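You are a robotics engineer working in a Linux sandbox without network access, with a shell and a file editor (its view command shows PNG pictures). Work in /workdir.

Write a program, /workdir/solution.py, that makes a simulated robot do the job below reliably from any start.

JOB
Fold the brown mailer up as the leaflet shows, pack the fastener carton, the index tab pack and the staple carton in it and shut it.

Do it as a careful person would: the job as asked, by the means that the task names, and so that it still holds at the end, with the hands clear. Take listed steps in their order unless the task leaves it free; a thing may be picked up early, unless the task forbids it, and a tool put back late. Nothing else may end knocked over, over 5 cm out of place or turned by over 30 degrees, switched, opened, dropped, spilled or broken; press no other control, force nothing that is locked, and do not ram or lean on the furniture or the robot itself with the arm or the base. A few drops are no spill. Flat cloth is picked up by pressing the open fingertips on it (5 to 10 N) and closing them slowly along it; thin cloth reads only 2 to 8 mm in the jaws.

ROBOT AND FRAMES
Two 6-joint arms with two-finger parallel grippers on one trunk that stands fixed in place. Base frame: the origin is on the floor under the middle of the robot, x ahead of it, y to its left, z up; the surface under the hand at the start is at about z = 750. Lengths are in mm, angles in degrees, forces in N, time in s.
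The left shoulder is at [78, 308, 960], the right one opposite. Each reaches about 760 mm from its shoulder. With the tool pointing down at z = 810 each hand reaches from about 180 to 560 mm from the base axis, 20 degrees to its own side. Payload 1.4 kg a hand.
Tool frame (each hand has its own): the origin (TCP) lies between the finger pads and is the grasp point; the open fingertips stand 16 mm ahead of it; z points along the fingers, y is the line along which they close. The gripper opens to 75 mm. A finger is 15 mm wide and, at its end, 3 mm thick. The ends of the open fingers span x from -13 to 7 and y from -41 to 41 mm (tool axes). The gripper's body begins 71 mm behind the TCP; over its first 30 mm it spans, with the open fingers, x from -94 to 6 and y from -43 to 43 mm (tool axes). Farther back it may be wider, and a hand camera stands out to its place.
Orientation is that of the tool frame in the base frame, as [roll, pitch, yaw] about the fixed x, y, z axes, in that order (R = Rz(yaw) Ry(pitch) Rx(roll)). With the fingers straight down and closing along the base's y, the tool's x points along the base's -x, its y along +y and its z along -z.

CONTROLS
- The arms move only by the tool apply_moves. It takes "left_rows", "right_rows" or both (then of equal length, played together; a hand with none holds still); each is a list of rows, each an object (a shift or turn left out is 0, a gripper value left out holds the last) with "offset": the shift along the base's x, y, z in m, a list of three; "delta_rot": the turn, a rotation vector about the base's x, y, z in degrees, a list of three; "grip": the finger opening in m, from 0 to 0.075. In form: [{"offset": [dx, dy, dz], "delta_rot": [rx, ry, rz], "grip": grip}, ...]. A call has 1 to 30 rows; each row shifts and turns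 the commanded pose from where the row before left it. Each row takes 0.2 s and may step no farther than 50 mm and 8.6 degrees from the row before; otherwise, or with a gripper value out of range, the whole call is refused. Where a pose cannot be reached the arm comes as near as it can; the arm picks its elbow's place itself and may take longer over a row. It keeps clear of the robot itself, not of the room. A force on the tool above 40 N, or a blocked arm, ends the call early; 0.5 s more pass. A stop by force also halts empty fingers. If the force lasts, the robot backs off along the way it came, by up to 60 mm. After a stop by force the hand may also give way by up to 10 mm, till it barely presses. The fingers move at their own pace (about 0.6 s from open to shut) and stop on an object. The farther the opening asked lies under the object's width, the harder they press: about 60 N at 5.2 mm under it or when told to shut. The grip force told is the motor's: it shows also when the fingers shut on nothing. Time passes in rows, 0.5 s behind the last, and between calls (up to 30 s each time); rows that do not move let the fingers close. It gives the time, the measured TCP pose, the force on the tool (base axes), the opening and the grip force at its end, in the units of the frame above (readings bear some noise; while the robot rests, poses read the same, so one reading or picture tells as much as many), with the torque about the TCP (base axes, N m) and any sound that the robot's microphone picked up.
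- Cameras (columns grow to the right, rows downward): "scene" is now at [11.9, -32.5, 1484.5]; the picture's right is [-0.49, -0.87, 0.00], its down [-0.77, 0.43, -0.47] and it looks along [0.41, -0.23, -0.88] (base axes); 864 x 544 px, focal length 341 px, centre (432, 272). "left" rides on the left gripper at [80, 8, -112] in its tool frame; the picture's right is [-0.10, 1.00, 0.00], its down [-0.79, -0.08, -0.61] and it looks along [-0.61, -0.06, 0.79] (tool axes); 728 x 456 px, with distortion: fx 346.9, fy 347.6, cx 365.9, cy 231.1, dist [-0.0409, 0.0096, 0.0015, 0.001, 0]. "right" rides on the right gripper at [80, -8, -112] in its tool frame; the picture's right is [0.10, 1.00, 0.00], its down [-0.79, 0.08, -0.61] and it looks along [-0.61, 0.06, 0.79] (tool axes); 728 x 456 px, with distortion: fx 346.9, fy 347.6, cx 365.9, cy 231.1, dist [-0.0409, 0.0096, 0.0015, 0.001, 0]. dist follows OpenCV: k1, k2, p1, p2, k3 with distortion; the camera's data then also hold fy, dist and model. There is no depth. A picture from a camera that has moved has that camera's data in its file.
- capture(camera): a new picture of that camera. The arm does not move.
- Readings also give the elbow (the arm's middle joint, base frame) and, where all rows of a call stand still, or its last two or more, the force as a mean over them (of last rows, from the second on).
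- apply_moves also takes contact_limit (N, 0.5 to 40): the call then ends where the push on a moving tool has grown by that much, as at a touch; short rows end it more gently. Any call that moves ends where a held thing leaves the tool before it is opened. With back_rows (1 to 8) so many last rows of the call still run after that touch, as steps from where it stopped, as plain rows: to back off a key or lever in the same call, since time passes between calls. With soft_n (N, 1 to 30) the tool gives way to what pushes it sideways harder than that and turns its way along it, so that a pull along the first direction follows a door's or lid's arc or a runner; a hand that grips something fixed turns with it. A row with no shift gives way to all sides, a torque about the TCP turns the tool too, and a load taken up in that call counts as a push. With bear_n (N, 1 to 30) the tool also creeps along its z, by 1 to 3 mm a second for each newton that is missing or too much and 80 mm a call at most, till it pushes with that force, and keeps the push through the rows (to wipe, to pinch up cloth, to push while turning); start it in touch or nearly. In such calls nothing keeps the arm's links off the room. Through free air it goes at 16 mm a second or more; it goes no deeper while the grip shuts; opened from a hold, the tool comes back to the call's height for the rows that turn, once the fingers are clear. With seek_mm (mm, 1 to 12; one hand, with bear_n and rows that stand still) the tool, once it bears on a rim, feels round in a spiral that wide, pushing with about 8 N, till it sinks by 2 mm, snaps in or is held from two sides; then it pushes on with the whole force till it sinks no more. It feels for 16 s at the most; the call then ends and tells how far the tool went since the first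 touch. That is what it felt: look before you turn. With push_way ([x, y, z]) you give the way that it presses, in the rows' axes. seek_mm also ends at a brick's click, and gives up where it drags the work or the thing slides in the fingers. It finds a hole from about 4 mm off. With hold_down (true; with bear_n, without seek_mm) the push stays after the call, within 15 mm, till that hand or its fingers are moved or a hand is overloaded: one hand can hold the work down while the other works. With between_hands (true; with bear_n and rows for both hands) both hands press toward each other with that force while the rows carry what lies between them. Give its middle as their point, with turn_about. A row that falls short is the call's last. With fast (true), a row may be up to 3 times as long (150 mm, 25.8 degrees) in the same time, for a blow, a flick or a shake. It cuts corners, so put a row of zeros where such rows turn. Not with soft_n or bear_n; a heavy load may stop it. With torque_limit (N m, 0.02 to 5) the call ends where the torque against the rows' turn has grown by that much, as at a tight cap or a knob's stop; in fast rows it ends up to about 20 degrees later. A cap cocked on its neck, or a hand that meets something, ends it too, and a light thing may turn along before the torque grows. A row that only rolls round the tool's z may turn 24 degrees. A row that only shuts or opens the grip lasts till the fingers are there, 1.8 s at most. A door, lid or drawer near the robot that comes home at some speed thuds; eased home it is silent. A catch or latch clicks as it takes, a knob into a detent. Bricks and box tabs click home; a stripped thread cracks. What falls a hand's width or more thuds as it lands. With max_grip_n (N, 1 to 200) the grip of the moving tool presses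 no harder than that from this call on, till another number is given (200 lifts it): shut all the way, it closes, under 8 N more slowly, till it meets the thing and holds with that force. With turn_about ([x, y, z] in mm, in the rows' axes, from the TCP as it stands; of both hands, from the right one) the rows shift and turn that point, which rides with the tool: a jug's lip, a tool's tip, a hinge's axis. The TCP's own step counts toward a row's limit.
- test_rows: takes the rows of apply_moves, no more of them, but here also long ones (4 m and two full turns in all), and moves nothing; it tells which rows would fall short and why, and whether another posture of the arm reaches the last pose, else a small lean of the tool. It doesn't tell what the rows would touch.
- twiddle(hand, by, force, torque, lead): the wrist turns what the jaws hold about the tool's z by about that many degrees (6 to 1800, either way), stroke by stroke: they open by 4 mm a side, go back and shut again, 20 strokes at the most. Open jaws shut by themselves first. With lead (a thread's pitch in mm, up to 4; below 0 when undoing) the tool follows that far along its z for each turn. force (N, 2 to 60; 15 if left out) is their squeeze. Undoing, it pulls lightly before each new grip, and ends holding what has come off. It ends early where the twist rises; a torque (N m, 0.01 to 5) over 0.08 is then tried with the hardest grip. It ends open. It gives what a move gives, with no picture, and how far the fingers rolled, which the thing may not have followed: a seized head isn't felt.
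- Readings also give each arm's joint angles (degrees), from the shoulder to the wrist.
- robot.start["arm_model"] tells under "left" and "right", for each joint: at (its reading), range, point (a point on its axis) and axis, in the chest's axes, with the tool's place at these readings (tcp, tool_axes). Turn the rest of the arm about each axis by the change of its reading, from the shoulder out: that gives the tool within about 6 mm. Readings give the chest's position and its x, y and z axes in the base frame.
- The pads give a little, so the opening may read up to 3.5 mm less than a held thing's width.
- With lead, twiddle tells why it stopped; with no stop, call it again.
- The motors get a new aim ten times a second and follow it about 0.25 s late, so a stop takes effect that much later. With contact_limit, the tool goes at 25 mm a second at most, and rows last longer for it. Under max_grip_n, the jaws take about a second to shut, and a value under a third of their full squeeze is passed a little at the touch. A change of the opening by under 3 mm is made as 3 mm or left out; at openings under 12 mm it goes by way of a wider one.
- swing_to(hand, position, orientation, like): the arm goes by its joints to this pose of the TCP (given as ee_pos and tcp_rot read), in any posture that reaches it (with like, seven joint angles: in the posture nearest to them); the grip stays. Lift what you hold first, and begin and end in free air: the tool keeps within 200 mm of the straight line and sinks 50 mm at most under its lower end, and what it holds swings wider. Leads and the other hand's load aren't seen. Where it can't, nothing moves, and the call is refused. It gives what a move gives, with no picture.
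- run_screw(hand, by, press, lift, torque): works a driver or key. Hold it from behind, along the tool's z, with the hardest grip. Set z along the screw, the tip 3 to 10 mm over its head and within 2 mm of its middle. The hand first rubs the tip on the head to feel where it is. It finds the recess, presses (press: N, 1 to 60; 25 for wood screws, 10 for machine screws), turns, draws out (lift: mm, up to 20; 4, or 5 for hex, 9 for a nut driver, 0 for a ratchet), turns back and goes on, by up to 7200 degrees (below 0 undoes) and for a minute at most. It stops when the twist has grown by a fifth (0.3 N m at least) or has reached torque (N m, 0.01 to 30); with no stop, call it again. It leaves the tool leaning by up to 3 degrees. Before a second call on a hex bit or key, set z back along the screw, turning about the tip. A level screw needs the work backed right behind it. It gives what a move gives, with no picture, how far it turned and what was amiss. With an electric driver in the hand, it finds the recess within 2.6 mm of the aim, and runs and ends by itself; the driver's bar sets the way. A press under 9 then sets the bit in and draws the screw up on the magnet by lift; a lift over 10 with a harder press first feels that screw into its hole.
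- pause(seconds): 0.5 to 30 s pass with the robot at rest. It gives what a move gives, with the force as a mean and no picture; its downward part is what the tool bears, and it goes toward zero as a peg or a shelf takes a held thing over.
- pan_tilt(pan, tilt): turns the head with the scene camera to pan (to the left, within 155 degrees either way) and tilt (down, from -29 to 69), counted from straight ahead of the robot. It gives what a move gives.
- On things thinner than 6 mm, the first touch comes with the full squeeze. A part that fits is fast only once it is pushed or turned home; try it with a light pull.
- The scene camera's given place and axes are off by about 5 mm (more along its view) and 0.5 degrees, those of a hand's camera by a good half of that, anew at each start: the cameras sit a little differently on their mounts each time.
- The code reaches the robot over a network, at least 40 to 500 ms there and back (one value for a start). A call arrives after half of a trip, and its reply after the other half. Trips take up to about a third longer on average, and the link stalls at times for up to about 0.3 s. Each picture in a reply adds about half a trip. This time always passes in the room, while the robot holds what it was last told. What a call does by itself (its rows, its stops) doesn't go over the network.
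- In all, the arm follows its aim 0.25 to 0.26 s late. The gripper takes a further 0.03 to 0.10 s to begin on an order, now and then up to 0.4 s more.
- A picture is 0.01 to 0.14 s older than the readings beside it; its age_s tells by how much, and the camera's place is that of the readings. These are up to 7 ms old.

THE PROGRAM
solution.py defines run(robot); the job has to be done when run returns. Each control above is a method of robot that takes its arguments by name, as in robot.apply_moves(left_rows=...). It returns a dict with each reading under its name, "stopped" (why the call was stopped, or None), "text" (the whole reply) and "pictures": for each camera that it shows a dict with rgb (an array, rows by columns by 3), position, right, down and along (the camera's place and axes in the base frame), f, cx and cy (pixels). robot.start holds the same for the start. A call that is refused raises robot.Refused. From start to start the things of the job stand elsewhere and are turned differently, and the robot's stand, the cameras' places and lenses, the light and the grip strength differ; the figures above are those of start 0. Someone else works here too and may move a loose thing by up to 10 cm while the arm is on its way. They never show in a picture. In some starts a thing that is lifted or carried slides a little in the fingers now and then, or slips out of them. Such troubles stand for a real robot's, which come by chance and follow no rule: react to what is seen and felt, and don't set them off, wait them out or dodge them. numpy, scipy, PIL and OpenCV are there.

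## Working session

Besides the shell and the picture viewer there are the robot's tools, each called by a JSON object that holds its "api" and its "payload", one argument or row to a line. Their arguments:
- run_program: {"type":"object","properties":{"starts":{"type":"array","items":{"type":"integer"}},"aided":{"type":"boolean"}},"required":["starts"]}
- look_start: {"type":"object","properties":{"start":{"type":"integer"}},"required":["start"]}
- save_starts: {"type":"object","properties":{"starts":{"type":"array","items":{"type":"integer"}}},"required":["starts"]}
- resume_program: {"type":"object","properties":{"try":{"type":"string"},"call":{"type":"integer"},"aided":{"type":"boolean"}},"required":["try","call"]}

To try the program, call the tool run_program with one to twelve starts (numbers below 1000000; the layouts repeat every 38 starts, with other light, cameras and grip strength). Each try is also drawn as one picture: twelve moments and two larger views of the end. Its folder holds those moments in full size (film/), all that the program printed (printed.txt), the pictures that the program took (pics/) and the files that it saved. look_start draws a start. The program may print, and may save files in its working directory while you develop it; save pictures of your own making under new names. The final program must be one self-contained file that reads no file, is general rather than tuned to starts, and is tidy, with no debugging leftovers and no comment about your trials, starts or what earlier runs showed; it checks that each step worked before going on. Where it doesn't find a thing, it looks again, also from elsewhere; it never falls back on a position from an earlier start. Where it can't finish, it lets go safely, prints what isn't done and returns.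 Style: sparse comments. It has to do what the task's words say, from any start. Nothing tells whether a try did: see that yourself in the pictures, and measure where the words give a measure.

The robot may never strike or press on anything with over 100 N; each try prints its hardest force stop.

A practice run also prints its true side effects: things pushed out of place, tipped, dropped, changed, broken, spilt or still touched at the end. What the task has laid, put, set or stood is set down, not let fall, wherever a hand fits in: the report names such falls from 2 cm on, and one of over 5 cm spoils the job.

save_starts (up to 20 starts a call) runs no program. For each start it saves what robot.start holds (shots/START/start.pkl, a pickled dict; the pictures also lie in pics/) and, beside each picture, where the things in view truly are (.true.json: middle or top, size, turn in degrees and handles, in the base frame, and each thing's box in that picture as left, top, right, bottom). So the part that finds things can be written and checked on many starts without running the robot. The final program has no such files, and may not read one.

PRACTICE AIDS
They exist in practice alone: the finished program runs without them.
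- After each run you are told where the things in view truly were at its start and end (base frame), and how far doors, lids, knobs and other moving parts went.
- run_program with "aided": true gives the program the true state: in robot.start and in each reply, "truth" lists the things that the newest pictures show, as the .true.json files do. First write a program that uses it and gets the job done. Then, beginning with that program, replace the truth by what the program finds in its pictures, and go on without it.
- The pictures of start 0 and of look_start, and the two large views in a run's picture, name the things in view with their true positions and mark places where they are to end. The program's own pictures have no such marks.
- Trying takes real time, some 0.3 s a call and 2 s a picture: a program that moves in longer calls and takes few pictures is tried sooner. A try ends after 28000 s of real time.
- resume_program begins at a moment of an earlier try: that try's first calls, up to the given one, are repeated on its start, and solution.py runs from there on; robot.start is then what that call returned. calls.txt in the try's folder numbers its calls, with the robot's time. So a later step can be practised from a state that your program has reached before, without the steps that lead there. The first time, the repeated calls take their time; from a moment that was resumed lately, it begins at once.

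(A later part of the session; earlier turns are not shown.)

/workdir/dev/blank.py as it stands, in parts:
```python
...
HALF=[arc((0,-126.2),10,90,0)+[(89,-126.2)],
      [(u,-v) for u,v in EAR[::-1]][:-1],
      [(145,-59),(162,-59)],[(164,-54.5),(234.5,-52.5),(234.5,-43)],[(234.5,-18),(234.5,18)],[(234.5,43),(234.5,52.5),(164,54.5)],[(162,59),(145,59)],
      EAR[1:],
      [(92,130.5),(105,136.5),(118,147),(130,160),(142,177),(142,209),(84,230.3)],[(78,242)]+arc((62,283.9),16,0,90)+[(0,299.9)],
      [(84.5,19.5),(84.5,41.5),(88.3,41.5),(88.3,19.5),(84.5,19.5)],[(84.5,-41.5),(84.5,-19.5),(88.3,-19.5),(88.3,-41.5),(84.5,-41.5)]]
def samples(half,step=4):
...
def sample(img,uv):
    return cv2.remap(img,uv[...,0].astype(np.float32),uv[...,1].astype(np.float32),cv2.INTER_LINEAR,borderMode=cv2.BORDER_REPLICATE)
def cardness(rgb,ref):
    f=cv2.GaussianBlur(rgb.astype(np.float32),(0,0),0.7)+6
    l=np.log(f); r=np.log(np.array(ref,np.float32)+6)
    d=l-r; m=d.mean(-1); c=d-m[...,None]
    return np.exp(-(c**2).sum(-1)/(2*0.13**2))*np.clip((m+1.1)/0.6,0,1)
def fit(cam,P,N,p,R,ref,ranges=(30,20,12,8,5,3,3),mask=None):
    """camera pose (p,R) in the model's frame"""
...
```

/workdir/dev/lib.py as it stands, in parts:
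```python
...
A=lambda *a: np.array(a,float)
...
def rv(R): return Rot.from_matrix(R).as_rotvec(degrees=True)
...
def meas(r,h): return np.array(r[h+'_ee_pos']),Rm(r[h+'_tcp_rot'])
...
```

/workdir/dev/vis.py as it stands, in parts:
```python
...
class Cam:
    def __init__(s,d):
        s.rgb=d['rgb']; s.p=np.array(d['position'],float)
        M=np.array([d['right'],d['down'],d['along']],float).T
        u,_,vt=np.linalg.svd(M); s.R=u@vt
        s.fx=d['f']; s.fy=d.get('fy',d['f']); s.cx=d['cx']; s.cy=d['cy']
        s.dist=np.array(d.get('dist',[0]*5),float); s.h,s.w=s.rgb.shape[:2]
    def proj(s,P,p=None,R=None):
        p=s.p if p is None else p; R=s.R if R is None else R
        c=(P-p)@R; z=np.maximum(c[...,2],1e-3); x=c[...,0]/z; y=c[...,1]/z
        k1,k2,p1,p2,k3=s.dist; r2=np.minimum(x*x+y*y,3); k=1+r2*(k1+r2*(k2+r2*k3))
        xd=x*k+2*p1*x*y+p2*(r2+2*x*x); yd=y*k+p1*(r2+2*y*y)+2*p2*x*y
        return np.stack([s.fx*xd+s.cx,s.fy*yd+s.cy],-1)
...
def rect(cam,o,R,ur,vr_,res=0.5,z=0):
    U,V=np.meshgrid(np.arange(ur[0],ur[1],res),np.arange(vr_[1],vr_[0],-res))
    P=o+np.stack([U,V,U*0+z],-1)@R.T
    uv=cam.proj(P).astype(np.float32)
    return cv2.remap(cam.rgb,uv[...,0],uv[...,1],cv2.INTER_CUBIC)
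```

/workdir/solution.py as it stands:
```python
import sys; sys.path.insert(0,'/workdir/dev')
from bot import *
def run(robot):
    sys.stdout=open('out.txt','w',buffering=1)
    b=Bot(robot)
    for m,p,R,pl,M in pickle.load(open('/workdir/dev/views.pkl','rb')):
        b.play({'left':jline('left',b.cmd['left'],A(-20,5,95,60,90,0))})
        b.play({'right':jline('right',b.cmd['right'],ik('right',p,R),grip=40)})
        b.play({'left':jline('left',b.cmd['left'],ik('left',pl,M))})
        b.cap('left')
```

View /workdir/dev/v.png

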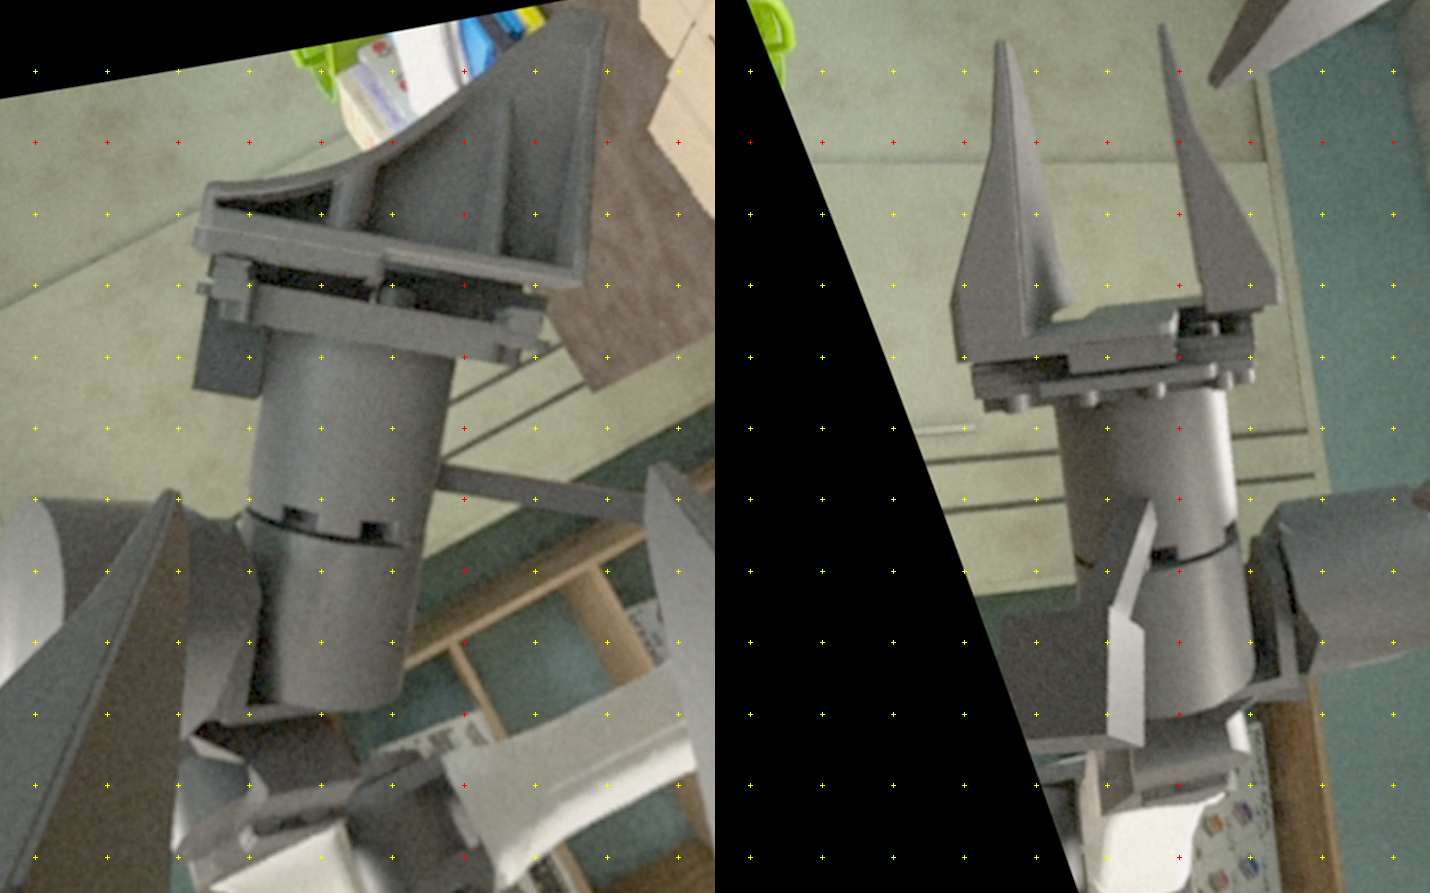

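```bash
cd /workdir; cat > dev/grip.py <<'E'
from vis import *
SECT=[(16,-3,3),(4,-16,4.5),(-14,-35,7),(-23,-45,10.5),(-32,-60,14.5),(-39,-94,18),(-47,-94,21),(-54,-94,21)]
def hand_parts(o):
    parts=[]
    for s in (1,-1):
        S=[np.array([(x,s*(o/2+y),z) for x in (xb,6.5) for y in (0,t)]) for z,xb,t in SECT]
        parts+=[np.vstack(p) for p in zip(S,S[1:])]
    parts.append(np.array([(x,y,z) for x in (-94,6) for y in (-43,43) for z in (-54,-76)],float))
    return parts
def mount(h):
    s=1 if h=='left' else -1
    al=A(-80,-8*s,104); al/=np.linalg.norm(al); r=A(-8*s,80,0); r/=np.linalg.norm(r)
    return A(80,8*s,-112),np.c_[r,np.cross(al,r),al]
def hand_mask(cam,p,R,o,grow=6):
    """p,R camera pose in tool frame"""
    m=np.zeros((cam.h,cam.w),np.uint8)
    for P in hand_parts(o):
        cv2.fillConvexPoly(m,cv2.convexHull(np.clip(cam.proj(P,p,R),-2000,2000).astype(np.int32)),1)
    return cv2.dilate(m,np.ones((2*grow+1,)*2,np.uint8)) if grow else m
E
python3 - <<'E'
import pickle,sys
sys.path.insert(0,'dev')
from grip import *
from PIL import Image
ims=[]
np.set_printoptions(precision=4)
for s in (13,16):
  L=pickle.load(open(f'runs/006_start{s}/log.pkl','rb'))
  for i in (1,3,15):
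    l=L[i]; h=l['cam']; c=Cam(l['r']['pictures'][h]); p,R=meas(l['rd'],h)
    print(h,R.T@(c.p-p),rv(mount(h)[1].T@R.T@c.R),c.fx,c.cx,c.cy,c.dist)
    m=hand_mask(c,R.T@(c.p-p),R.T@c.R,l['rd'][h+'_opening'],0)
    im=(255*(c.rgb/255.)**0.7).astype(np.uint8); cv2.drawContours(im,cv2.findContours(m,cv2.RETR_LIST,cv2.CHAIN_APPROX_NONE)[0],-1,(255,0,0),1)
    ims.append(im[150:,80:680])
Image.fromarray(np.vstack([np.hstack(ims[:3]),np.hstack(ims[3:])])).save('dev/v.png')
E
```

```text
right [  80.1211   -8.4838 -110.5526] [-0.1549 -0.0426 -0.1494] 346.9 365.9 231.1 [-0.0409  0.0096  0.0015  0.001   0.    ]
right [  79.9346   -8.5975 -110.5591] [-0.0271  0.0815 -0.1919] 346.9 365.9 231.1 [-0.0409  0.0096  0.0015  0.001   0.    ]
left [  79.2496    8.6162 -110.4638] [-0.5301  0.1077  0.1264] 346.9 365.9 231.1 [-0.0409  0.0096  0.0015  0.001   0.    ]
right [  77.5863  -10.295  -109.3622] [-0.7734 -0.0071 -0.6053] 346.9 365.9 231.1 [-0.0409  0.0096  0.0015  0.001   0.    ]
right [  79.3536  -10.6614 -109.7347] [-0.4729  0.2543 -0.777 ] 346.9 365.9 231.1 [-0.0409  0.0096  0.0015  0.001   0.    ]
left [  78.8809    9.0613 -110.089 ] [-0.6596 -0.1027  0.5763] 346.9 365.9 231.1 [-0.0409  0.0096  0.0015  0.001   0.    ]
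```

View /workdir/dev/v.png

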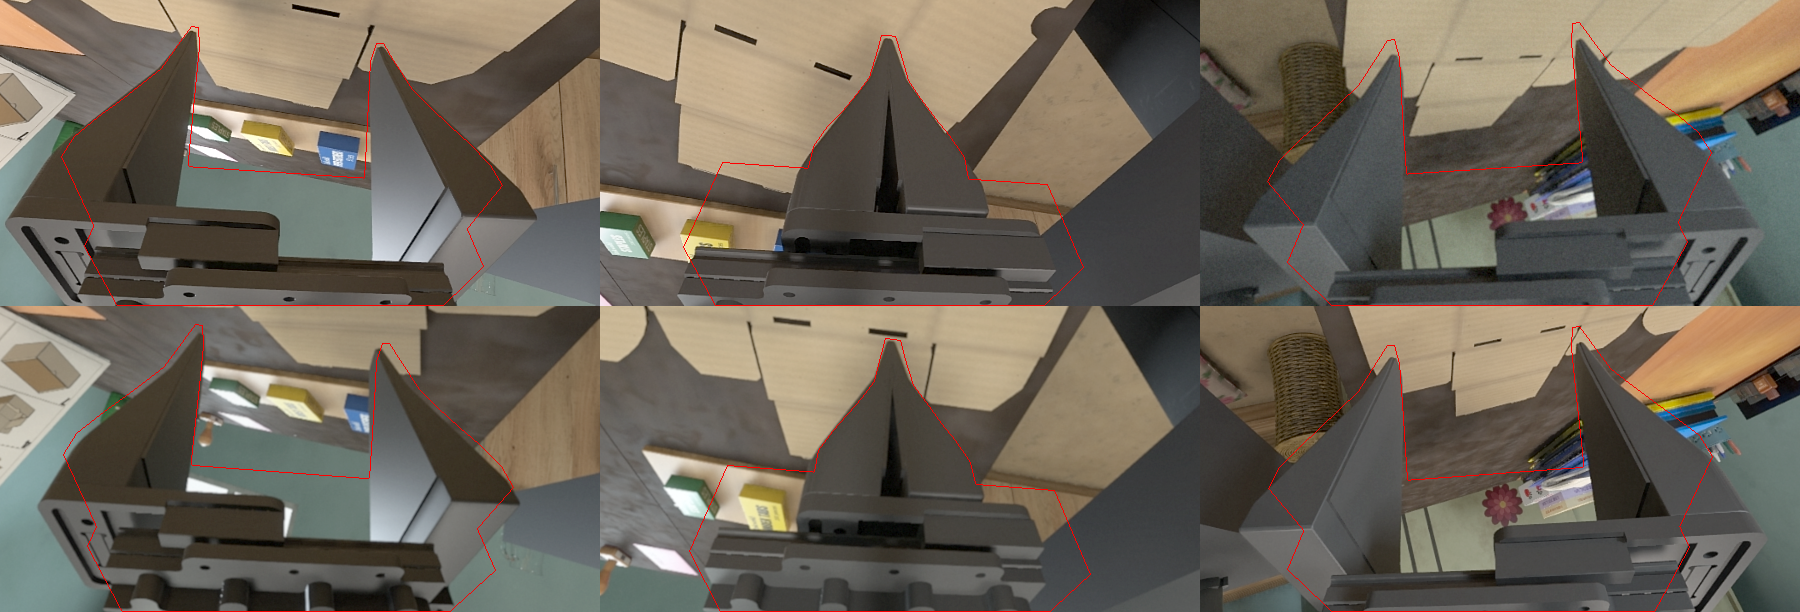

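```bash
cd /workdir; python3 - <<'E'
import pickle,sys
sys.path.insert(0,'dev')
from grip import *
from PIL import Image
np.set_printoptions(precision=2)
ims=[]
for h in H:
  acc=[];M=[]
  for s in range(38):
    d=pickle.load(open(f'shots/{s}/start.pkl','rb')); c=Cam(d['pictures'][h]); p,R=meas(d,h)
    M.append(np.r_[R.T@(c.p-p),rv(mount(h)[1].T@R.T@c.R),c.fx,c.cx,c.cy])
    c.p,c.R=mount(h)
    im=rect(c,A(6.5,0,0),np.c_[A(0,1,0),A(0,0,1),A(1,0,0)],(-70,70),(-90,25),0.16)
    acc.append(im)
  print(np.mean(M,0),np.std(M,0))
  im=(255*(np.median(acc,0)/255.)**0.6).astype(np.uint8)
  f=lambda u,v:(int((u+70)/.16),int((25-v)/.16))
  for u in range(-60,70,10):
    for v in range(-80,30,10): cv2.drawMarker(im,f(u,v),(255,0,0) if u*v==0 else (255,255,0),0,5)
  ims.append(im)
Image.fromarray(np.hstack(ims)).save('dev/v.png')
E
```

```text
[  80.12    7.86 -111.14   -0.03    0.07   -0.09  346.9   365.9   231.1 ] [0.41 0.38 0.16 0.06 0.07 0.07 0.   0.   0.  ]
[  79.99   -7.85 -110.74   -0.02   -0.08    0.09  346.9   365.9   231.1 ] [0.3  0.21 0.16 0.07 0.07 0.07 0.   0.   0.  ]
```

View /workdir/dev/v.png

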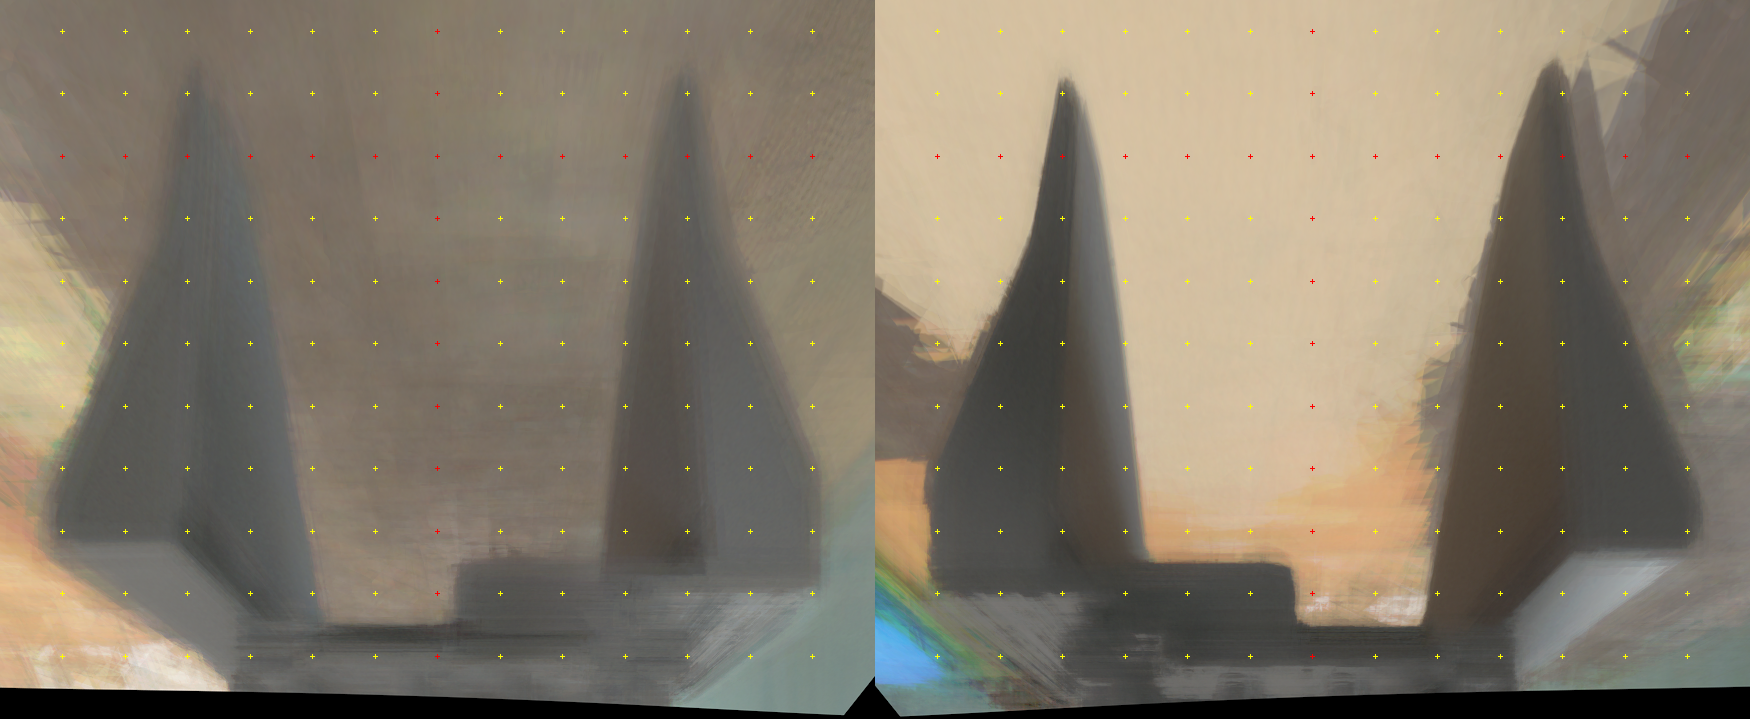

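```bash
cd /workdir; python3 - <<'E'
s=open('dev/grip.py').read()
s=s.replace("SECT=[(16,-3,3),(4,-16,4.5),(-14,-35,7),(-23,-45,10.5),(-32,-60,14.5),(-39,-94,18),(-47,-94,21),(-54,-94,21)]","SECT=[(16,-3,3),(3,-16,5),(-13,-32,7.5),(-26,-45,13),(-37,-60,17.5),(-45,-94,21),(-53,-94,24),(-70,-94,24)]")
s=s.replace("for z in (-54,-76)","for z in (-65,-85)").replace("A(80,8*s,-112),np","A(80,7.85*s,-111),np")
open('dev/grip.py','w').write(s)
E
cat >> dev/blank.py <<'E'
def coarse(cam,P,N,p,R,ref,mask,span=70):
    C=cv2.GaussianBlur(cardness(cam.rgb,ref),(0,0),3); best=(-1e9,)
    C=np.where(mask>0,np.nan,C).astype(np.float32)
    sh=np.arange(-span,span+1,4.); D=np.stack(np.meshgrid(sh,sh),-1).reshape(-1,1,2)
    for a in (-5,-2.5,0,2.5,5):
        Ra=R@Rz(a)
        ui=cam.proj(P-N*4,p,Ra); uo=cam.proj(P+N*4,p,Ra)
        ok=(abs(ui[:,0]-cam.w/2)<cam.w/2+span)&(abs(ui[:,1]-cam.h/2)<cam.h/2+span)&((P-p)@R[:,2]>40)
        f=lambda u: cv2.remap(C,(u[ok][None,:,0]+D[...,0]).astype(np.float32),(u[ok][None,:,1]+D[...,1]).astype(np.float32),cv2.INTER_NEAREST,borderValue=np.nan)
        sc=np.nansum(f(ui)-f(uo),1); k=sc.argmax()
        if sc[k]>best[0]: best=(sc[k],Ra,D[k,0])
    _,Ra,d=best
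    return Ra@vr(np.degrees([d[1]/cam.fy*.9,-d[0]/cam.fx*.85,0]))
E
cat > dev/t2.py <<'E'
import pickle,sys
from blank import *
from grip import *
P,N=samples(HALF)
D={}
for s,o,yaw in ((13,A(356,-57,752.7),-101.7),(16,A(359,-103,752.7),-86.1)):
  L=pickle.load(open(f'runs/006_start{s}/log.pkl','rb')); Rw=Rz(yaw)
  for l in L[1:]:
    h=l['cam']; c=Cam(l['r']['pictures'][h])
    mask=hand_mask(c,*mount(h),l['rd'][h+'_opening'],14).astype(np.float32)
    uv=c.proj(o+np.array([[u,v,0] for u in range(-70,71,10) for v in range(-100,220,10)])@Rw.T)
    uv=uv[(uv[:,0]>0)&(uv[:,0]<c.w)&(uv[:,1]>0)&(uv[:,1]<c.h)]; uv=uv[sample(mask,uv[None])[0]<.5]
    if len(uv)<10: continue
    ref=np.median(sample(c.rgb,uv[None])[0],0)
    p,R=Rw.T@(c.p-o),Rw.T@c.R
    R=coarse(c,P[::3],N[::3],p,R,ref,mask)
    try: p,R,inf=fit(c,P,N,p,R,ref,ranges=(24,20,16,12,8,5,3,3),mask=mask)
    except Exception as e: print(e); continue
    print(s,h[0],inf['n'],inf['of'],round(inf['med'],2),end=' | ')
    if inf['n']>.65*inf['of'] and inf['n']>60:
        mp,mR=mount(h); tR=c.R@mR.T; q=ik(h,c.p-tR@mp,tR)
        D.setdefault((s,h),[]).append((q,o+Rw@p,Rw@R,inf['n'],q-ik(h,*l['cmd'][h])))
pickle.dump(D,open('dev/D.pkl','wb'))
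E
time python3 dev/t2.py
cat > dev/t3.py <<'E'
from grip import *
from scipy.optimize import least_squares
D=pickle.load(open('dev/D.pkl','rb'))
def grav(q):
    s=lambda a:np.sin(np.radians(a))
    p,R,pts=fk('right',q,True); n=Rz(q[0])@A(0,1,0)
    cs=[(pts[1]+pts[2])/2,(pts[2]+pts[3])/2,pts[4],pts[4]+R[:,2]*60]; ms=[1.5,1.,.5,.8]
    t=[0]
    for j in (1,2,3): t.append(sum(m*np.cross(c-pts[j],A(0,0,-9.81e-3))@n for c,m in list(zip(cs,ms))[j-1:]))
    a5=Rz(q[0])@Ry(q[1]+q[2]-90+q[3])@A(0,0,-1)
    t.append(ms[3]*np.cross(cs[3]-pts[4],A(0,0,-9.81e-3))@a5); t.append(0)
    return np.array(t)
for k,d in D.items():
  h=k[1]; mp,mR=mount(h)
  for mode in range(4):
    def res(x,pr=False):
        r=[]
        for q,p,R,n,e in d:
            g=grav(q)
            qq=q+x[:6]
            if mode>=1: qq=qq+x[15:21]*g
            if mode>=2: qq=qq+x[21:27]*np.tanh(e/.5)
            if mode>=3: qq=qq+x[27:33]*np.tanh(g/.1)
            tp,tR=fk(h,qq); cp=tp+tR@(mp+x[6:9]); cR=tR@vr(x[9:12])@mR
            dR=Rz(x[14]); c=A(350,-80,750)
            pp=c+dR@(p-c)+A(x[12],x[13],0); RR=dR@R
            etcp=pp+RR@cR.T@(tp-cp)-tp
            r+=[etcp/1.0,rv(RR@cR.T)/.3]
        if pr: return np.array(r[::2]),np.array(r[1::2])*.3
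        return np.r_[np.concatenate(r),x/np.r_[[4]*6,[3]*3,[.4]*3,[.5,.5,.2],[.5]*6,[.5]*6,[.5]*6]]
    x=least_squares(res,np.zeros(33),loss='soft_l1').x
    a,b=res(x,True); np.set_printoptions(precision=2)
    print(k,len(d),mode,'rms',np.sqrt((a**2).mean(0)),np.sqrt((b**2).mean(0)),x[:6],x[6:12] if mode==0 else x[9+6*mode:15+6*mode])
E
python3 dev/t3.py
```

```text
13 r 153 156 0.25 | 13 r 148 158 0.3 | 13 r 125 136 0.24 | 13 r 175 195 0.28 | 13 r 129 139 0.35 | 13 r 206 222 0.26 | 13 r 161 186 0.3 | 13 r 204 226 0.35 | 13 r 165 175 0.28 | 13 r 242 260 0.27 | 13 r 223 247 0.27 | 13 r 173 183 0.23 | 13 r 145 156 0.36 | 13 r 204 244 0.29 | 13 l 203 213 0.21 | 13 l 182 199 0.26 | 13 l 265 283 0.29 | 13 l 143 157 0.3 | 13 l 249 275 0.24 | 13 l 201 208 0.37 | 13 l 224 233 0.28 | 13 l 156 164 0.23 | 13 l 191 199 0.21 | 13 l 213 239 0.27 | 13 l 255 279 0.27 | 13 l 148 158 0.21 | 13 l 173 179 0.33 | 13 l 173 184 0.28 | 16 r 186 191 0.25 | 16 r 163 188 0.29 | 16 r 139 147 0.27 | 16 r 178 217 0.18 | 16 r 140 153 0.21 | 16 r 203 206 0.26 | 16 r 159 185 0.27 | 16 r 199 205 0.24 | 16 r 172 182 0.22 | 16 r 262 270 0.31 | 16 r 236 243 0.31 | 16 r 194 201 0.2 | 16 r 169 183 0.43 | 16 r 220 239 0.26 | 16 l 200 207 0.18 | 16 l 242 274 0.3 | 16 l 233 247 0.2 | 16 l 227 253 0.24 | 16 l 133 141 0.26 | 16 l 190 194 0.16 | 16 l 198 220 0.27 | 16 l 248 277 0.3 | 16 l 133 146 0.17 | 16 l 153 163 0.24 | 16 l 235 273 0.32 | 16 l 181 217 0.24 | 16 l 284 302 0.23 | 16 l 121 141 0.25 | (13, 'right') 14 0 rms [1.06 1.   1.22] [0.34 0.37 0.25] [-0.34  0.31  0.94  4.21 -0.32  0.32] [-0.34 -0.18  2.3  -0.62 -0.01  0.01]
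(13, 'right') 14 1 rms [1.09 1.17 1.04] [0.39 0.29 0.25] [-0.54  0.86  0.35  4.35 -0.24  0.28] [-0.   -0.05  0.01  0.25  0.32  0.  ]
(13, 'right') 14 2 rms [0.73 0.95 1.18] [0.35 0.3  0.22] [-0.71  1.34 -0.51  4.59 -0.34  0.33] [0.46 0.11 0.   0.18 0.17 0.07]
(13, 'right') 14 3 rms [0.77 0.91 1.08] [0.31 0.27 0.22] [-0.63  1.05 -0.17  4.61 -0.31  0.34] [ 0.    0.02 -0.    0.14  0.21  0.  ]
(13, 'left') 14 0 rms [1.69 1.43 0.71] [0.31 0.25 0.24] [ 0.59  0.45  0.04 -0.79  1.71 -2.66] [ 1.67 -0.32  1.7   0.09  0.19  0.04]
(13, 'left') 14 1 rms [1.79 1.4  0.65] [0.27 0.26 0.24] [ 0.63  0.55  0.72 -0.79  1.69 -2.7 ] [-0.   -0.   -0.21  0.28  0.06  0.  ]
(13, 'left') 14 2 rms [1.11 0.71 0.61] [0.23 0.27 0.26] [ 0.79  0.38  0.89 -0.63  1.64 -2.62] [ 0.38  0.03  0.02  0.13  0.23 -0.02]
(13, 'left') 14 3 rms [1.1  0.69 0.6 ] [0.24 0.27 0.25] [ 0.78  0.48  0.79 -0.58  1.62 -2.62] [-0.    0.01  0.01 -0.07 -0.08  0.  ]
(16, 'right') 14 0 rms [0.86 1.15 0.82] [0.31 0.31 0.24] [ 0.13  0.07  0.36 -1.01  0.8   2.65] [ 3.22 -1.87 -6.47 -0.77 -0.17  0.08]
(16, 'right') 14 1 rms [0.79 1.19 0.76] [0.25 0.25 0.24] [ 0.13 -0.92  0.64 -0.82  0.66  2.63] [ 0.    0.07 -0.05  0.65  0.48  0.  ]
(16, 'right') 14 2 rms [0.66 0.79 0.76] [0.28 0.22 0.23] [ 0.14 -1.04  0.64 -0.79  0.57  2.68] [ 0.2   0.05  0.01  0.07  0.17 -0.02]
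(16, 'right') 14 3 rms [0.66 0.72 0.71] [0.28 0.19 0.24] [ 0.14 -1.16  1.02 -0.79  0.59  2.69] [ 0.   -0.02  0.02  0.22  0.21  0.  ]
(16, 'left') 14 0 rms [1.36 0.87 0.53] [0.25 0.16 0.31] [ 1.59  0.16  0.27 -2.49  2.9  -0.14] [ 1.22 -0.54  1.06 -0.04  0.06  0.03]
(16, 'left') 14 1 rms [1.37 0.86 0.54] [0.21 0.16 0.3 ] [ 1.59  0.05 -0.02 -2.61  2.91 -0.17] [-0.    0.    0.07  0.31  0.12  0.  ]
(16, 'left') 14 2 rms [0.74 0.5  0.48] [0.21 0.15 0.18] [ 1.63  0.07 -0.27 -2.64  2.89 -0.12] [ 0.24  0.04  0.02 -0.03  0.17  0.22]
(16, 'left') 14 3 rms [0.74 0.5  0.47] [0.21 0.15 0.18] [ 1.63  0.09 -0.28 -2.59  2.88 -0.12] [ 0.    0.   -0.   -0.04 -0.03  0.  ]
real	0m4.229s
user	0m3.889s
sys	0m0.646s
```

```bash
cd /workdir; mkdir -p src
cat > src/a_base.py <<'E'
import numpy as np
import cv2
from scipy.optimize import least_squares
from scipy.spatial.transform import Rotation

HANDS = ('left', 'right')
TABLE = 750.0
CARD = 2.7


class Trouble(Exception):
    """A step did not work."""


# ---------------------------------------------------------------- geometry

def vec(*a):
    return np.array(a, float)


def unit(v):
    return np.asarray(v, float) / np.linalg.norm(v)


def sind(a):
    return np.sin(np.radians(a))


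def cosd(a):
    return np.cos(np.radians(a))


def wrap(a):
    return (a + 180) % 360 - 180


def rx(a):
    c, s = cosd(a), sind(a)
    return np.array([[1, 0, 0], [0, c, -s], [0, s, c]])


def ry(a):
    c, s = cosd(a), sind(a)
    return np.array([[c, 0, s], [0, 1, 0], [-s, 0, c]])


def rz(a):
    c, s = cosd(a), sind(a)
    return np.array([[c, -s, 0], [s, c, 0], [0, 0, 1]])


def to_rotvec(R):
    return Rotation.from_matrix(R).as_rotvec(degrees=True)


def from_rotvec(w):
    return Rotation.from_rotvec(w, degrees=True).as_matrix()


def frame(p=(0, 0, 0), R=np.eye(3)):
    T = np.eye(4)
    T[:3, :3], T[:3, 3] = R, p
    return T


def inv(T):
    return frame(-T[:3, :3].T @ T[:3, 3], T[:3, :3].T)


def apply(T, P):
    return np.asarray(P, float) @ T[:3, :3].T + T[:3, 3]


def flat(x, y, yaw, z=TABLE):
    return frame((x, y, z), rz(yaw))


def yaw_of(T):
    return np.degrees(np.arctan2(T[1, 0], T[0, 0]))


def gap(A, B):
    """Distance (mm) and angle (degrees) between two frames."""
    c = (np.trace(A[:3, :3].T @ B[:3, :3]) - 1) / 2
    return np.linalg.norm(A[:3, 3] - B[:3, 3]), np.degrees(np.arccos(np.clip(c, -1, 1)))


def blend(A, B, t, about=(0, 0, 0)):
    R = from_rotvec(t * to_rotvec(B[:3, :3] @ A[:3, :3].T)) @ A[:3, :3]
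    return frame((1 - t) * apply(A, about) + t * apply(B, about) - R @ vec(*about), R)


def shifted(T, d):
    return frame(T[:3, 3] + d, T[:3, :3])


# ---------------------------------------------------------------- arm and hand

LIMITS = np.array([[-148, 173], [-88, 118], [24, 175], [-88, 88], [2, 178], [-118, 118]], float)
MIRROR = np.diag([1., -1, 1, 1])
SHOULDER = vec(60, -300, 960)
FLANGE = np.array([[0, 0, 1.], [0, 1, 0], [-1, 0, 0]])
DOWN = np.diag([-1., 1, -1])
# Sections of a finger: z, x of its back edge, thickness. Its straight edge lies at x = 6.5.
FIN = [(16, -3, 3), (3, -16, 5), (-13, -32, 7.5), (-26, -45, 13), (-37, -60, 17.5), (-45, -94, 21),
       (-53, -94, 24), (-70, -94, 24)]


def forward(hand, q):
    R = rz(q[0])
    p = SHOULDER + R @ vec(20, 0, 0)
    for turn, link in ((q[1], (0, 0, 264)), (q[2] - 90, (245, 0, 60)), (q[3], (74, 0, 0))):
        R = R @ ry(turn)
        p = p + R @ vec(*link)
    R = R @ rz(90 - q[4]) @ rx(q[5])
    T = frame(p + R @ vec(166.3, 0, -44), R @ FLANGE)
    return MIRROR @ T @ MIRROR if hand == 'left' else T


def inverse(hand, T):
    """Joint angles for a tool pose; out of reach, the elbow's angle comes out under its limit."""
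    if hand == 'left':
        T = MIRROR @ T @ MIRROR
    R = T[:3, :3]
    w = T[:3, 3] - 166.3 * R[:, 2] - 44 * R[:, 0] - SHOULDER
    q1 = np.degrees(np.arctan2(w[1], w[0]))
    M = rz(-q1) @ R @ FLANGE.T
    q5 = np.degrees(np.arccos(np.clip(M[1, 0], -1, 1)))
    pitch = np.degrees(np.arctan2(-M[2, 0], M[0, 0]))
    N = rz(q5 - 90) @ ry(-pitch) @ M
    q6 = np.degrees(np.arctan2(N[2, 1], N[1, 1]))
    x, z = np.hypot(w[0], w[1]) - 20 - 74 * cosd(pitch), w[2] + 74 * sind(pitch)
    fore = np.hypot(245, 60)
    c = (x * x + z * z - 264 ** 2 - fore ** 2) / (2 * 264 * fore)
    bend = np.arccos(np.clip(c, -1, 1))
    q2 = np.degrees(np.arctan2(x, z) - np.arctan2(fore * np.sin(bend), 264 + fore * np.cos(bend)))
    q3 = np.degrees(bend + np.arctan2(60, 245)) - 100 * max(c - 1, 0)
    return vec(q1, q2, q3, wrap(pitch - q2 - q3 + 90), q5, q6)


def slack(q):
    return min((q - LIMITS[:, 0]).min(), (LIMITS[:, 1] - q).min())


def camera_mount(hand):
    s = 1 if hand == 'left' else -1
    along, right = unit((-80, -8 * s, 104)), unit((-8 * s, 80, 0))
    return frame((80, 7.85 * s, -111), np.c_[right, np.cross(along, right), along])


def hand_solids(opening):
    solids = []
    for s in (1, -1):
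        rings = [np.array([(x, s * (opening / 2 + y), z) for x in (back, 6.5) for y in (0, thick)])
                 for z, back, thick in FIN]
        solids += [np.vstack(pair) for pair in zip(rings, rings[1:])]
    return solids + [np.array([(x, y, z) for x in (-94, 6) for y in (-43, 43) for z in (-65, -85)], float)]


def heading(hand, p):
    return np.degrees(np.arctan2(p[1] - (300 if hand == 'left' else -300), p[0] - 60))


def leaning(hand, p, lean=0, roll=0):
    """Fingers down, leant away from the hand's shoulder and rolled about their own axis."""
    return frame(p, rz(heading(hand, p)) @ ry(-lean) @ DOWN @ rz(roll))


class Arm:
    """What is known of one arm: its joints' offsets, play and friction, and its camera's seat."""
    PLAY = vec(.3, .05, 0, .1, .18, .08)

    def __init__(self, hand, reply):
        self.hand = hand
        self.offset = np.zeros(6)
        self.mount = camera_mount(hand)
        self.lag = {1: vec(.5, .9, 1.1, 1.3, 1., .9), -1: vec(.55, 1.9, 1.2, 1.3, 1.1, 1.)}
        self.way = np.zeros(6)
        self.read(reply)
        self.command = self.reading
        self.aim = self.q.copy()
        self.grip = self.opening

    def read(self, reply):
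        h = self.hand
        self.reading = frame(reply[h + '_ee_pos'],
                             Rotation.from_euler('xyz', reply[h + '_tcp_rot'], degrees=True).as_matrix())
        self.q = inverse(h, self.reading)
        self.opening = reply[h + '_opening']
        self.force = vec(*reply[h + '_contact_force'])

    def true_joints(self, q):
        return q + self.offset - self.PLAY * self.way

    @property
    def pose(self):
        return forward(self.hand, self.true_joints(self.q))

    @property
    def goal(self):
        return forward(self.hand, self.aim + self.offset)

    def joints_for(self, T):
        return inverse(self.hand, T) - self.offset

    def lead(self, way):
        """How far each joint's command has to run ahead of it."""
        return way * (np.where(way > 0, self.lag[1], self.lag[-1]) + self.PLAY)
E
cat > src/b_cam.py <<'E'
from a_base import *


# ---------------------------------------------------------------- pictures

def sample(img, uv, border=None):
    shape = uv.shape[:-1]
    uv = uv.reshape(1, -1, 2) if uv.ndim == 2 else uv
    how = dict(borderMode=cv2.BORDER_REPLICATE) if border is None else dict(borderValue=border)
    out = cv2.remap(img, uv.astype(np.float32), None, cv2.INTER_LINEAR, **how)
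    return out.reshape(shape + img.shape[2:])


class View:
    """A picture with its camera; T is the best known pose, told the one that the robot gave."""

    def __init__(self, name, data):
        self.name = name
        self.rgb = data['rgb']
        self.h, self.w = self.rgb.shape[:2]
        u, _, vt = np.linalg.svd(np.array([data['right'], data['down'], data['along']], float).T)
        self.T = self.told = frame(data['position'], u @ vt)
        self.f = vec(data['f'], data.get('fy', data['f']))
        self.centre = vec(data['cx'], data['cy'])
        self.dist = vec(*data.get('dist', [0] * 5))
        self.soft = cv2.GaussianBlur(self.rgb.astype(np.float32), (0, 0), 0.7)
        self.hidden = np.zeros((self.h, self.w), np.float32)

    def project(self, P, T=None):
        T = self.T if T is None else T
        c = (P - T[:3, 3]) @ T[:3, :3]
        z = np.maximum(c[..., 2], 1e-3)
        x, y = c[..., 0] / z, c[..., 1] / z
        k1, k2, p1, p2, k3 = self.dist
        r2 = np.minimum(x * x + y * y, 3)
        k = 1 + r2 * (k1 + r2 * (k2 + r2 * k3))
        xy = np.stack([x * k + 2 * p1 * x * y + p2 * (r2 + 2 * x * x),
                       y * k + p1 * (r2 + 2 * y * y) + 2 * p2 * x * y], -1)
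        return np.clip(xy * self.f + self.centre, -9000, 9000)

    def on_level(self, uv, z):
        K = np.array([[self.f[0], 0, self.centre[0]], [0, self.f[1], self.centre[1]], [0, 0, 1]])
        n = cv2.undistortPoints(np.asarray(uv, float).reshape(-1, 1, 2), K, self.dist).reshape(-1, 2)
        d = np.c_[n, np.ones(len(n))] @ self.T[:3, :3].T
        return self.T[:3, 3] + d * ((z - self.T[2, 3]) / d[:, 2:])

    def shows(self, uv):
        inside = (uv > 3).all(-1) & (uv < (self.w - 4, self.h - 4)).all(-1)
        return inside & (sample(self.hidden, uv) < .5)

    def hide(self, solids, grow, T=None):
        mask = np.zeros((self.h, self.w), np.uint8)
        for P in solids:
            cv2.fillConvexPoly(mask, cv2.convexHull(self.project(P, T).astype(np.int32)), 1)
        mask = cv2.dilate(mask, np.ones((2 * grow + 1,) * 2, np.uint8))
        self.hidden = np.maximum(self.hidden, mask)

    def from_above(self, T, us, vs):
        """The picture laid out on the plane of the frame T; rows run along vs."""
        U, V = np.meshgrid(us, vs)
        return sample(self.soft, self.project(apply(T, np.stack([U, V, 0 * U], -1))), 0)

    def colour_at(self, P):
        uv = self.project(P)
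        uv = uv[self.shows(uv)]
        if len(uv) < 5:
            raise Trouble('the mailer is out of sight')
        return np.median(sample(self.soft, uv), 0)

    def likeness(self, colour):
        d = np.log(self.soft + 6) - np.log(colour + 6).astype(np.float32)
        light = d.mean(-1)
        tint = ((d - light[..., None]) ** 2).sum(-1)
        return np.exp(-tint / (2 * .13 ** 2)) * np.clip((light + 1.1) / .6, 0, 1)


# ---------------------------------------------------------------- the flat blank

def arc(centre, r, a0, a1, n=5):
    return [(centre[0] + r * cosd(a), centre[1] + r * sind(a)) for a in np.linspace(a0, a1, n)]


EAR = [(92, 60.5), (140, 61), (143.3, 64.5), (143.3, 109), (118, 123.7), (92, 124.3)]
WING = [(92, 130.5), (105, 136.5), (118, 147), (130, 160), (142, 177), (142, 209), (84, 230.3)]
FLAP = [(78, 242)] + arc((62, 283.9), 16, 0, 90) + [(0, 299.9)]
NOTCH = arc((0, -126.2), 10, 90, 0) + [(89, -126.2)]
SLOTS = [[(84.5, v), (84.5, v + 22), (88.3, v + 22), (88.3, v), (84.5, v)] for v in (19.5, -41.5)]
RIM = [NOTCH, [(u, -v) for u, v in EAR[:0:-1]], [(145, -59), (162, -59)],
       [(164, -54.5), (234.5, -52.5), (234.5, -43)], [(234.5, -18), (234.5, 18)],
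       [(234.5, 43), (234.5, 52.5), (164, 54.5)], [(162, 59), (145, 59)], EAR[1:], WING, FLAP]


def edge_points(chains, step=4):
    """Points along the right half's cut edges and their mirror images, with outward normals."""
    points, normals = [], []
    for chain in chains:
        for a, b in zip(np.array(chain[:-1], float), np.array(chain[1:], float)):
            n = max(1, round(np.linalg.norm(b - a) / step))
            t = unit(b - a)
            for k in range(n):
                p = a + (b - a) * (k + .5) / n
                for s in (1, -1):
                    points.append((s * p[0], p[1], CARD))
                    normals.append((s * t[1], -t[0], 0))
    return np.array(points), np.array(normals)


BLANK_EDGE, BLANK_NORMAL = edge_points(RIM + SLOTS)
BLANK_FACE = np.array([(u, v, CARD) for u in range(-70, 71, 10) for v in range(-100, 220, 10)], float)


def spot_blank(view):
    """Rough pose of the flat blank, by its outline in a top view of the desk."""
    step = 4.
    xs, ys = np.arange(-150, 1100, step), np.arange(-850, 700, step)
    top = view.from_above(flat(0, 0, 0, TABLE + CARD), xs, ys)
    light = np.log(top[..., 1] + top[..., 2] + 12)
    n = 85
    best = (-np.inf,)
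    for yaw in np.arange(-180, 180, 3.):
        stencil = np.zeros((2 * n + 1,) * 2, np.float32)
        for s in (1, -1):
            ij = np.rint((BLANK_EDGE - 6 * s * BLANK_NORMAL) @ rz(yaw).T / step).astype(int) + n
            np.add.at(stencil, (ij[:, 1], ij[:, 0]), s)
        score = cv2.matchTemplate(light, stencil, cv2.TM_CCORR)
        j, i = np.unravel_index(score.argmax(), score.shape)
        best = max(best, (score[j, i], xs[i + n], ys[j + n], yaw))
    return flat(*best[1:])


def swing_onto_blank(view, M, like, span=72):
    """Turns a camera's pose till the blank's outline roughly covers what the picture shows."""
    like = np.where(view.hidden > 0, np.nan, cv2.GaussianBlur(like, (0, 0), 3)).astype(np.float32)
    steps = np.arange(-span, span + 1, 4.)
    shifts = np.stack(np.meshgrid(steps, steps), -1).reshape(-1, 1, 2)
    inner, outer = (apply(M, (BLANK_EDGE + s * BLANK_NORMAL)[::3]) for s in (-4, 4))
    best = (-np.inf,)
    for roll in (-5, -2.5, 0, 2.5, 5):
        T = view.T @ frame(R=rz(roll))
        a, b = (sample(like, view.project(P, T)[None] + shifts, np.nan) for P in (inner, outer))
        score = np.nansum(a - b, 1)
        best = max(best, (score.max(), roll, *shifts[score.argmax(), 0]))
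    _, roll, du, dv = best
    tilt = np.degrees(vec(.9 * dv, -.85 * du, 0) / view.f[0])
    return view.T @ frame(R=rz(roll) @ from_rotvec(tilt))


def find_edges(view, like, colour, uv, normal, reach):
    """For each point, how far along its normal the card ends, and whether an end was seen."""
    s = np.arange(-reach - 2, reach + 2.1, .5)
    line = uv[:, None] + normal[:, None] * s[None, :, None]
    card, rgb = sample(like, line), sample(view.soft, line)
    strength = np.linalg.norm(rgb[:, 2:-6] - rgb[:, 6:-2], axis=-1) / np.linalg.norm(colour)
    strength *= np.clip(card[:, :-8] - .7 * card[:, 8:], 0, 1) * (sample(view.hidden, line)[:, 4:-4] < .5)
    s = s[4:-4]
    i, k = np.arange(len(uv)), np.argmax(strength * (1 - .4 * (s / reach) ** 2), 1)
    slope = np.linalg.norm(rgb[:, 3:-5] - rgb[:, 5:-3], axis=-1)
    w = np.maximum(slope - .5 * slope[i, k][:, None], 0) * (np.abs(s[None] - s[k][:, None]) <= 2)
    return (w * s).sum(1) / (w.sum(1) + 1e-9), (strength[i, k] > .06) & (k > 0) & (k < len(s) - 1)


def fit_blank(view, M, reaches, rough=False):
    """The camera's pose relative to the flat blank, and the share of its outline that agrees."""
    colour = view.colour_at(apply(M, BLANK_FACE))
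    like = view.likeness(colour)
    T = inv(M) @ (swing_onto_blank(view, M, like) if rough else view.T)
    for reach in reaches:
        uv = view.project(BLANK_EDGE, T)
        seen = view.shows(uv)
        if seen.sum() < 40:
            return T, 0.
        P, N, uv = BLANK_EDGE[seen], BLANK_NORMAL[seen], uv[seen]
        along = view.project(P + np.cross((0, 0, .5), N), T) - uv
        normal = along[:, ::-1] * (1, -1) / (np.linalg.norm(along, axis=1, keepdims=True) + 1e-9)
        normal *= np.sign((normal * (view.project(P + .5 * N, T) - uv)).sum(1, keepdims=True))
        d, found = find_edges(view, like, colour, uv, normal, reach)
        target = uv + normal * d[:, None]
        for _ in range(4):
            def miss(x):
                moved = frame(T[:3, 3] + x[:3], from_rotvec(x[3:]) @ T[:3, :3])
                return ((target - view.project(P, moved)) * normal).sum(1)
            r = miss(np.zeros(6))
            J = np.array([(r - miss(e)) / .05 for e in .05 * np.eye(6)]).T
            w = found / (1 + (r / max(.5, reach / 4)) ** 2)
            x = np.linalg.solve(J.T @ (J * w[:, None]) + np.diag([.02] * 3 + [.3] * 3), J.T @ (w * r))
            T = frame(T[:3, 3] + x[:3], from_rotvec(x[3:]) @ T[:3, :3])
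    return T, (found & (np.abs(r) < 1)).mean()


def find_fingertips(view, opening):
    """Where the two fingertips stand out against the card: (tool point, pixel) pairs."""
    mount = camera_mount(view.name)
    grey = view.soft.sum(-1)
    found = []
    for s in (1, -1):
        tip = vec(6, s * (opening / 2 + 1.5), 15.3)
        uv = view.project(tip, mount)
        u0, v0 = int(uv[0]) - 32, int(uv[1]) - 32
        patch = cv2.resize(grey[v0:v0 + 80, u0:u0 + 64], None, fx=4, fy=4, interpolation=cv2.INTER_CUBIC)
        bright, dark = np.percentile(patch, 70), np.percentile(patch[240:], 8)
        _, labels, stats, _ = cv2.connectedComponentsWithStats((patch < (bright + dark) / 2).astype(np.uint8))
        if bright < 1.6 * dark or len(stats) < 2:
            continue
        blob = labels == 1 + stats[1:, cv2.CC_STAT_AREA].argmax()
        top = np.flatnonzero(blob.any(1))[0]
        if top < 8 or top > 240 or not (16 < blob[top + 16].sum() < 64 and blob[top + 60].sum() < 130):
            continue
        u = np.nonzero(blob[top:top + 10])[1].mean()
        found.append((tip, vec(u0 + (u + .5) / 4 - .5, v0 + top / 4 - .5)))
    return found
E
cat > dev/t4.py <<'E'
import sys,pickle,json,time; sys.path.insert(0,'/workdir/src')
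from b_cam import *
np.set_printoptions(precision=1,suppress=True,linewidth=200)
for s in (13,16):
    L=pickle.load(open(f'runs/006_start{s}/log.pkl','rb'))
    v=View('scene',L[0]['r']['pictures']['scene']); t=time.time(); M=spot_blank(v); print(M[:3,3],yaw_of(M),time.time()-t)
    T,q=fit_blank(v,M,(8,5,3,2)); print(q)
    for l in L[1:]:
        h=l['cam']
        if l['rd'][h+'_opening']>30:
            v=View(h,l['r']['pictures'][h])
            print(h[0],round(l['rd'][h+'_opening']),[uv-v.project(t,camera_mount(h)) for t,uv in find_fingertips(v,l['rd'][h+'_opening'])])
E
python3 dev/t4.py | sed 's/array//g' | paste - - -
```

```text
[350. -46. 750.] -102.0 0.12548398971557617	0.9851063829787234	r 75 [([ -6.5, -21.3])]
r 40 [([1.9, 0.6]), ([-1.2,  0.7])]	r 75 [([2.7, 0.8])]	r 40 [([2. , 0.9])]
r 75 [([2.5, 1. ]), ([-1.9,  1. ])]	r 40 [([1.9, 0.8]), ([-1.2,  0.7])]	r 75 [([2.4, 0.7])]
r 40 [([1.8, 0.8])]	r 75 [([-2.1,  0.9])]	r 40 [([1.8, 0.6]), ([-1.2,  0.6])]
l 75 [([1. , 9.3]), ([-1.2,  8.7])]	l 40 [([0.7, 9.2]), ([-0.9,  9.1])]	l 75 [([1., 9.]), ([-1.2,  8.7])]
l 40 [([0.7, 9.2])]	l 75 [([1.1, 9.5]), ([-1.2,  8.7])]	l 40 [([0.8, 9.2])]
l 75 [([1. , 9.3])]	l 40 [([0.7, 9.2]), ([-0.9,  8.8])]	l 75 [([1.3, 8.8])]
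l 40 [([20.2,  8.8])]	[ 358. -106.  750.] -87.0 0.12308478355407715	0.9872340425531915
r 75 [([ 0.9, -3.3]), ([ 6.2, -2.8])]	r 40 [([ 1.9, -3.4]), ([ 5. , -2.6])]	r 74 [([ 0.8, -3.5])]
r 41 [([ 1.7, -3.2]), ([ 4.9, -2.8])]	r 75 [([ 0.5, -3.3]), ([ 6.2, -2.6])]	r 40 [([ 2. , -2.9]), ([ 4.8, -2.6])]
r 75 [([ 0.5, -4.8])]	r 40 [([ 1.7, -2.9])]	r 74 [([ 6.1, -2.3])]
r 41 [([ 1.5, -3.5]), ([ 5. , -2.8])]	l 75 []	l 40 [([0.8, 6. ]), ([-1.3,  5.8])]
l 75 [([1.8, 6.5]), ([-2.3,  5.5])]	l 40 [([0.7, 6.2])]	l 75 [([1.8, 6.5]), ([-2.3,  5.2])]
l 40 [([0.7, 6. ]), ([-1.4,  5.5])]	l 74 [([1.7, 6.2])]	l 41 [([0.9, 5.8]), ([-1.2,  5.8])]
l 75 [([1.6, 6.5]), ([-2.2,  5.5])]	l 40 [([1. , 6.2]), ([-1.7,  5.8])]	
```

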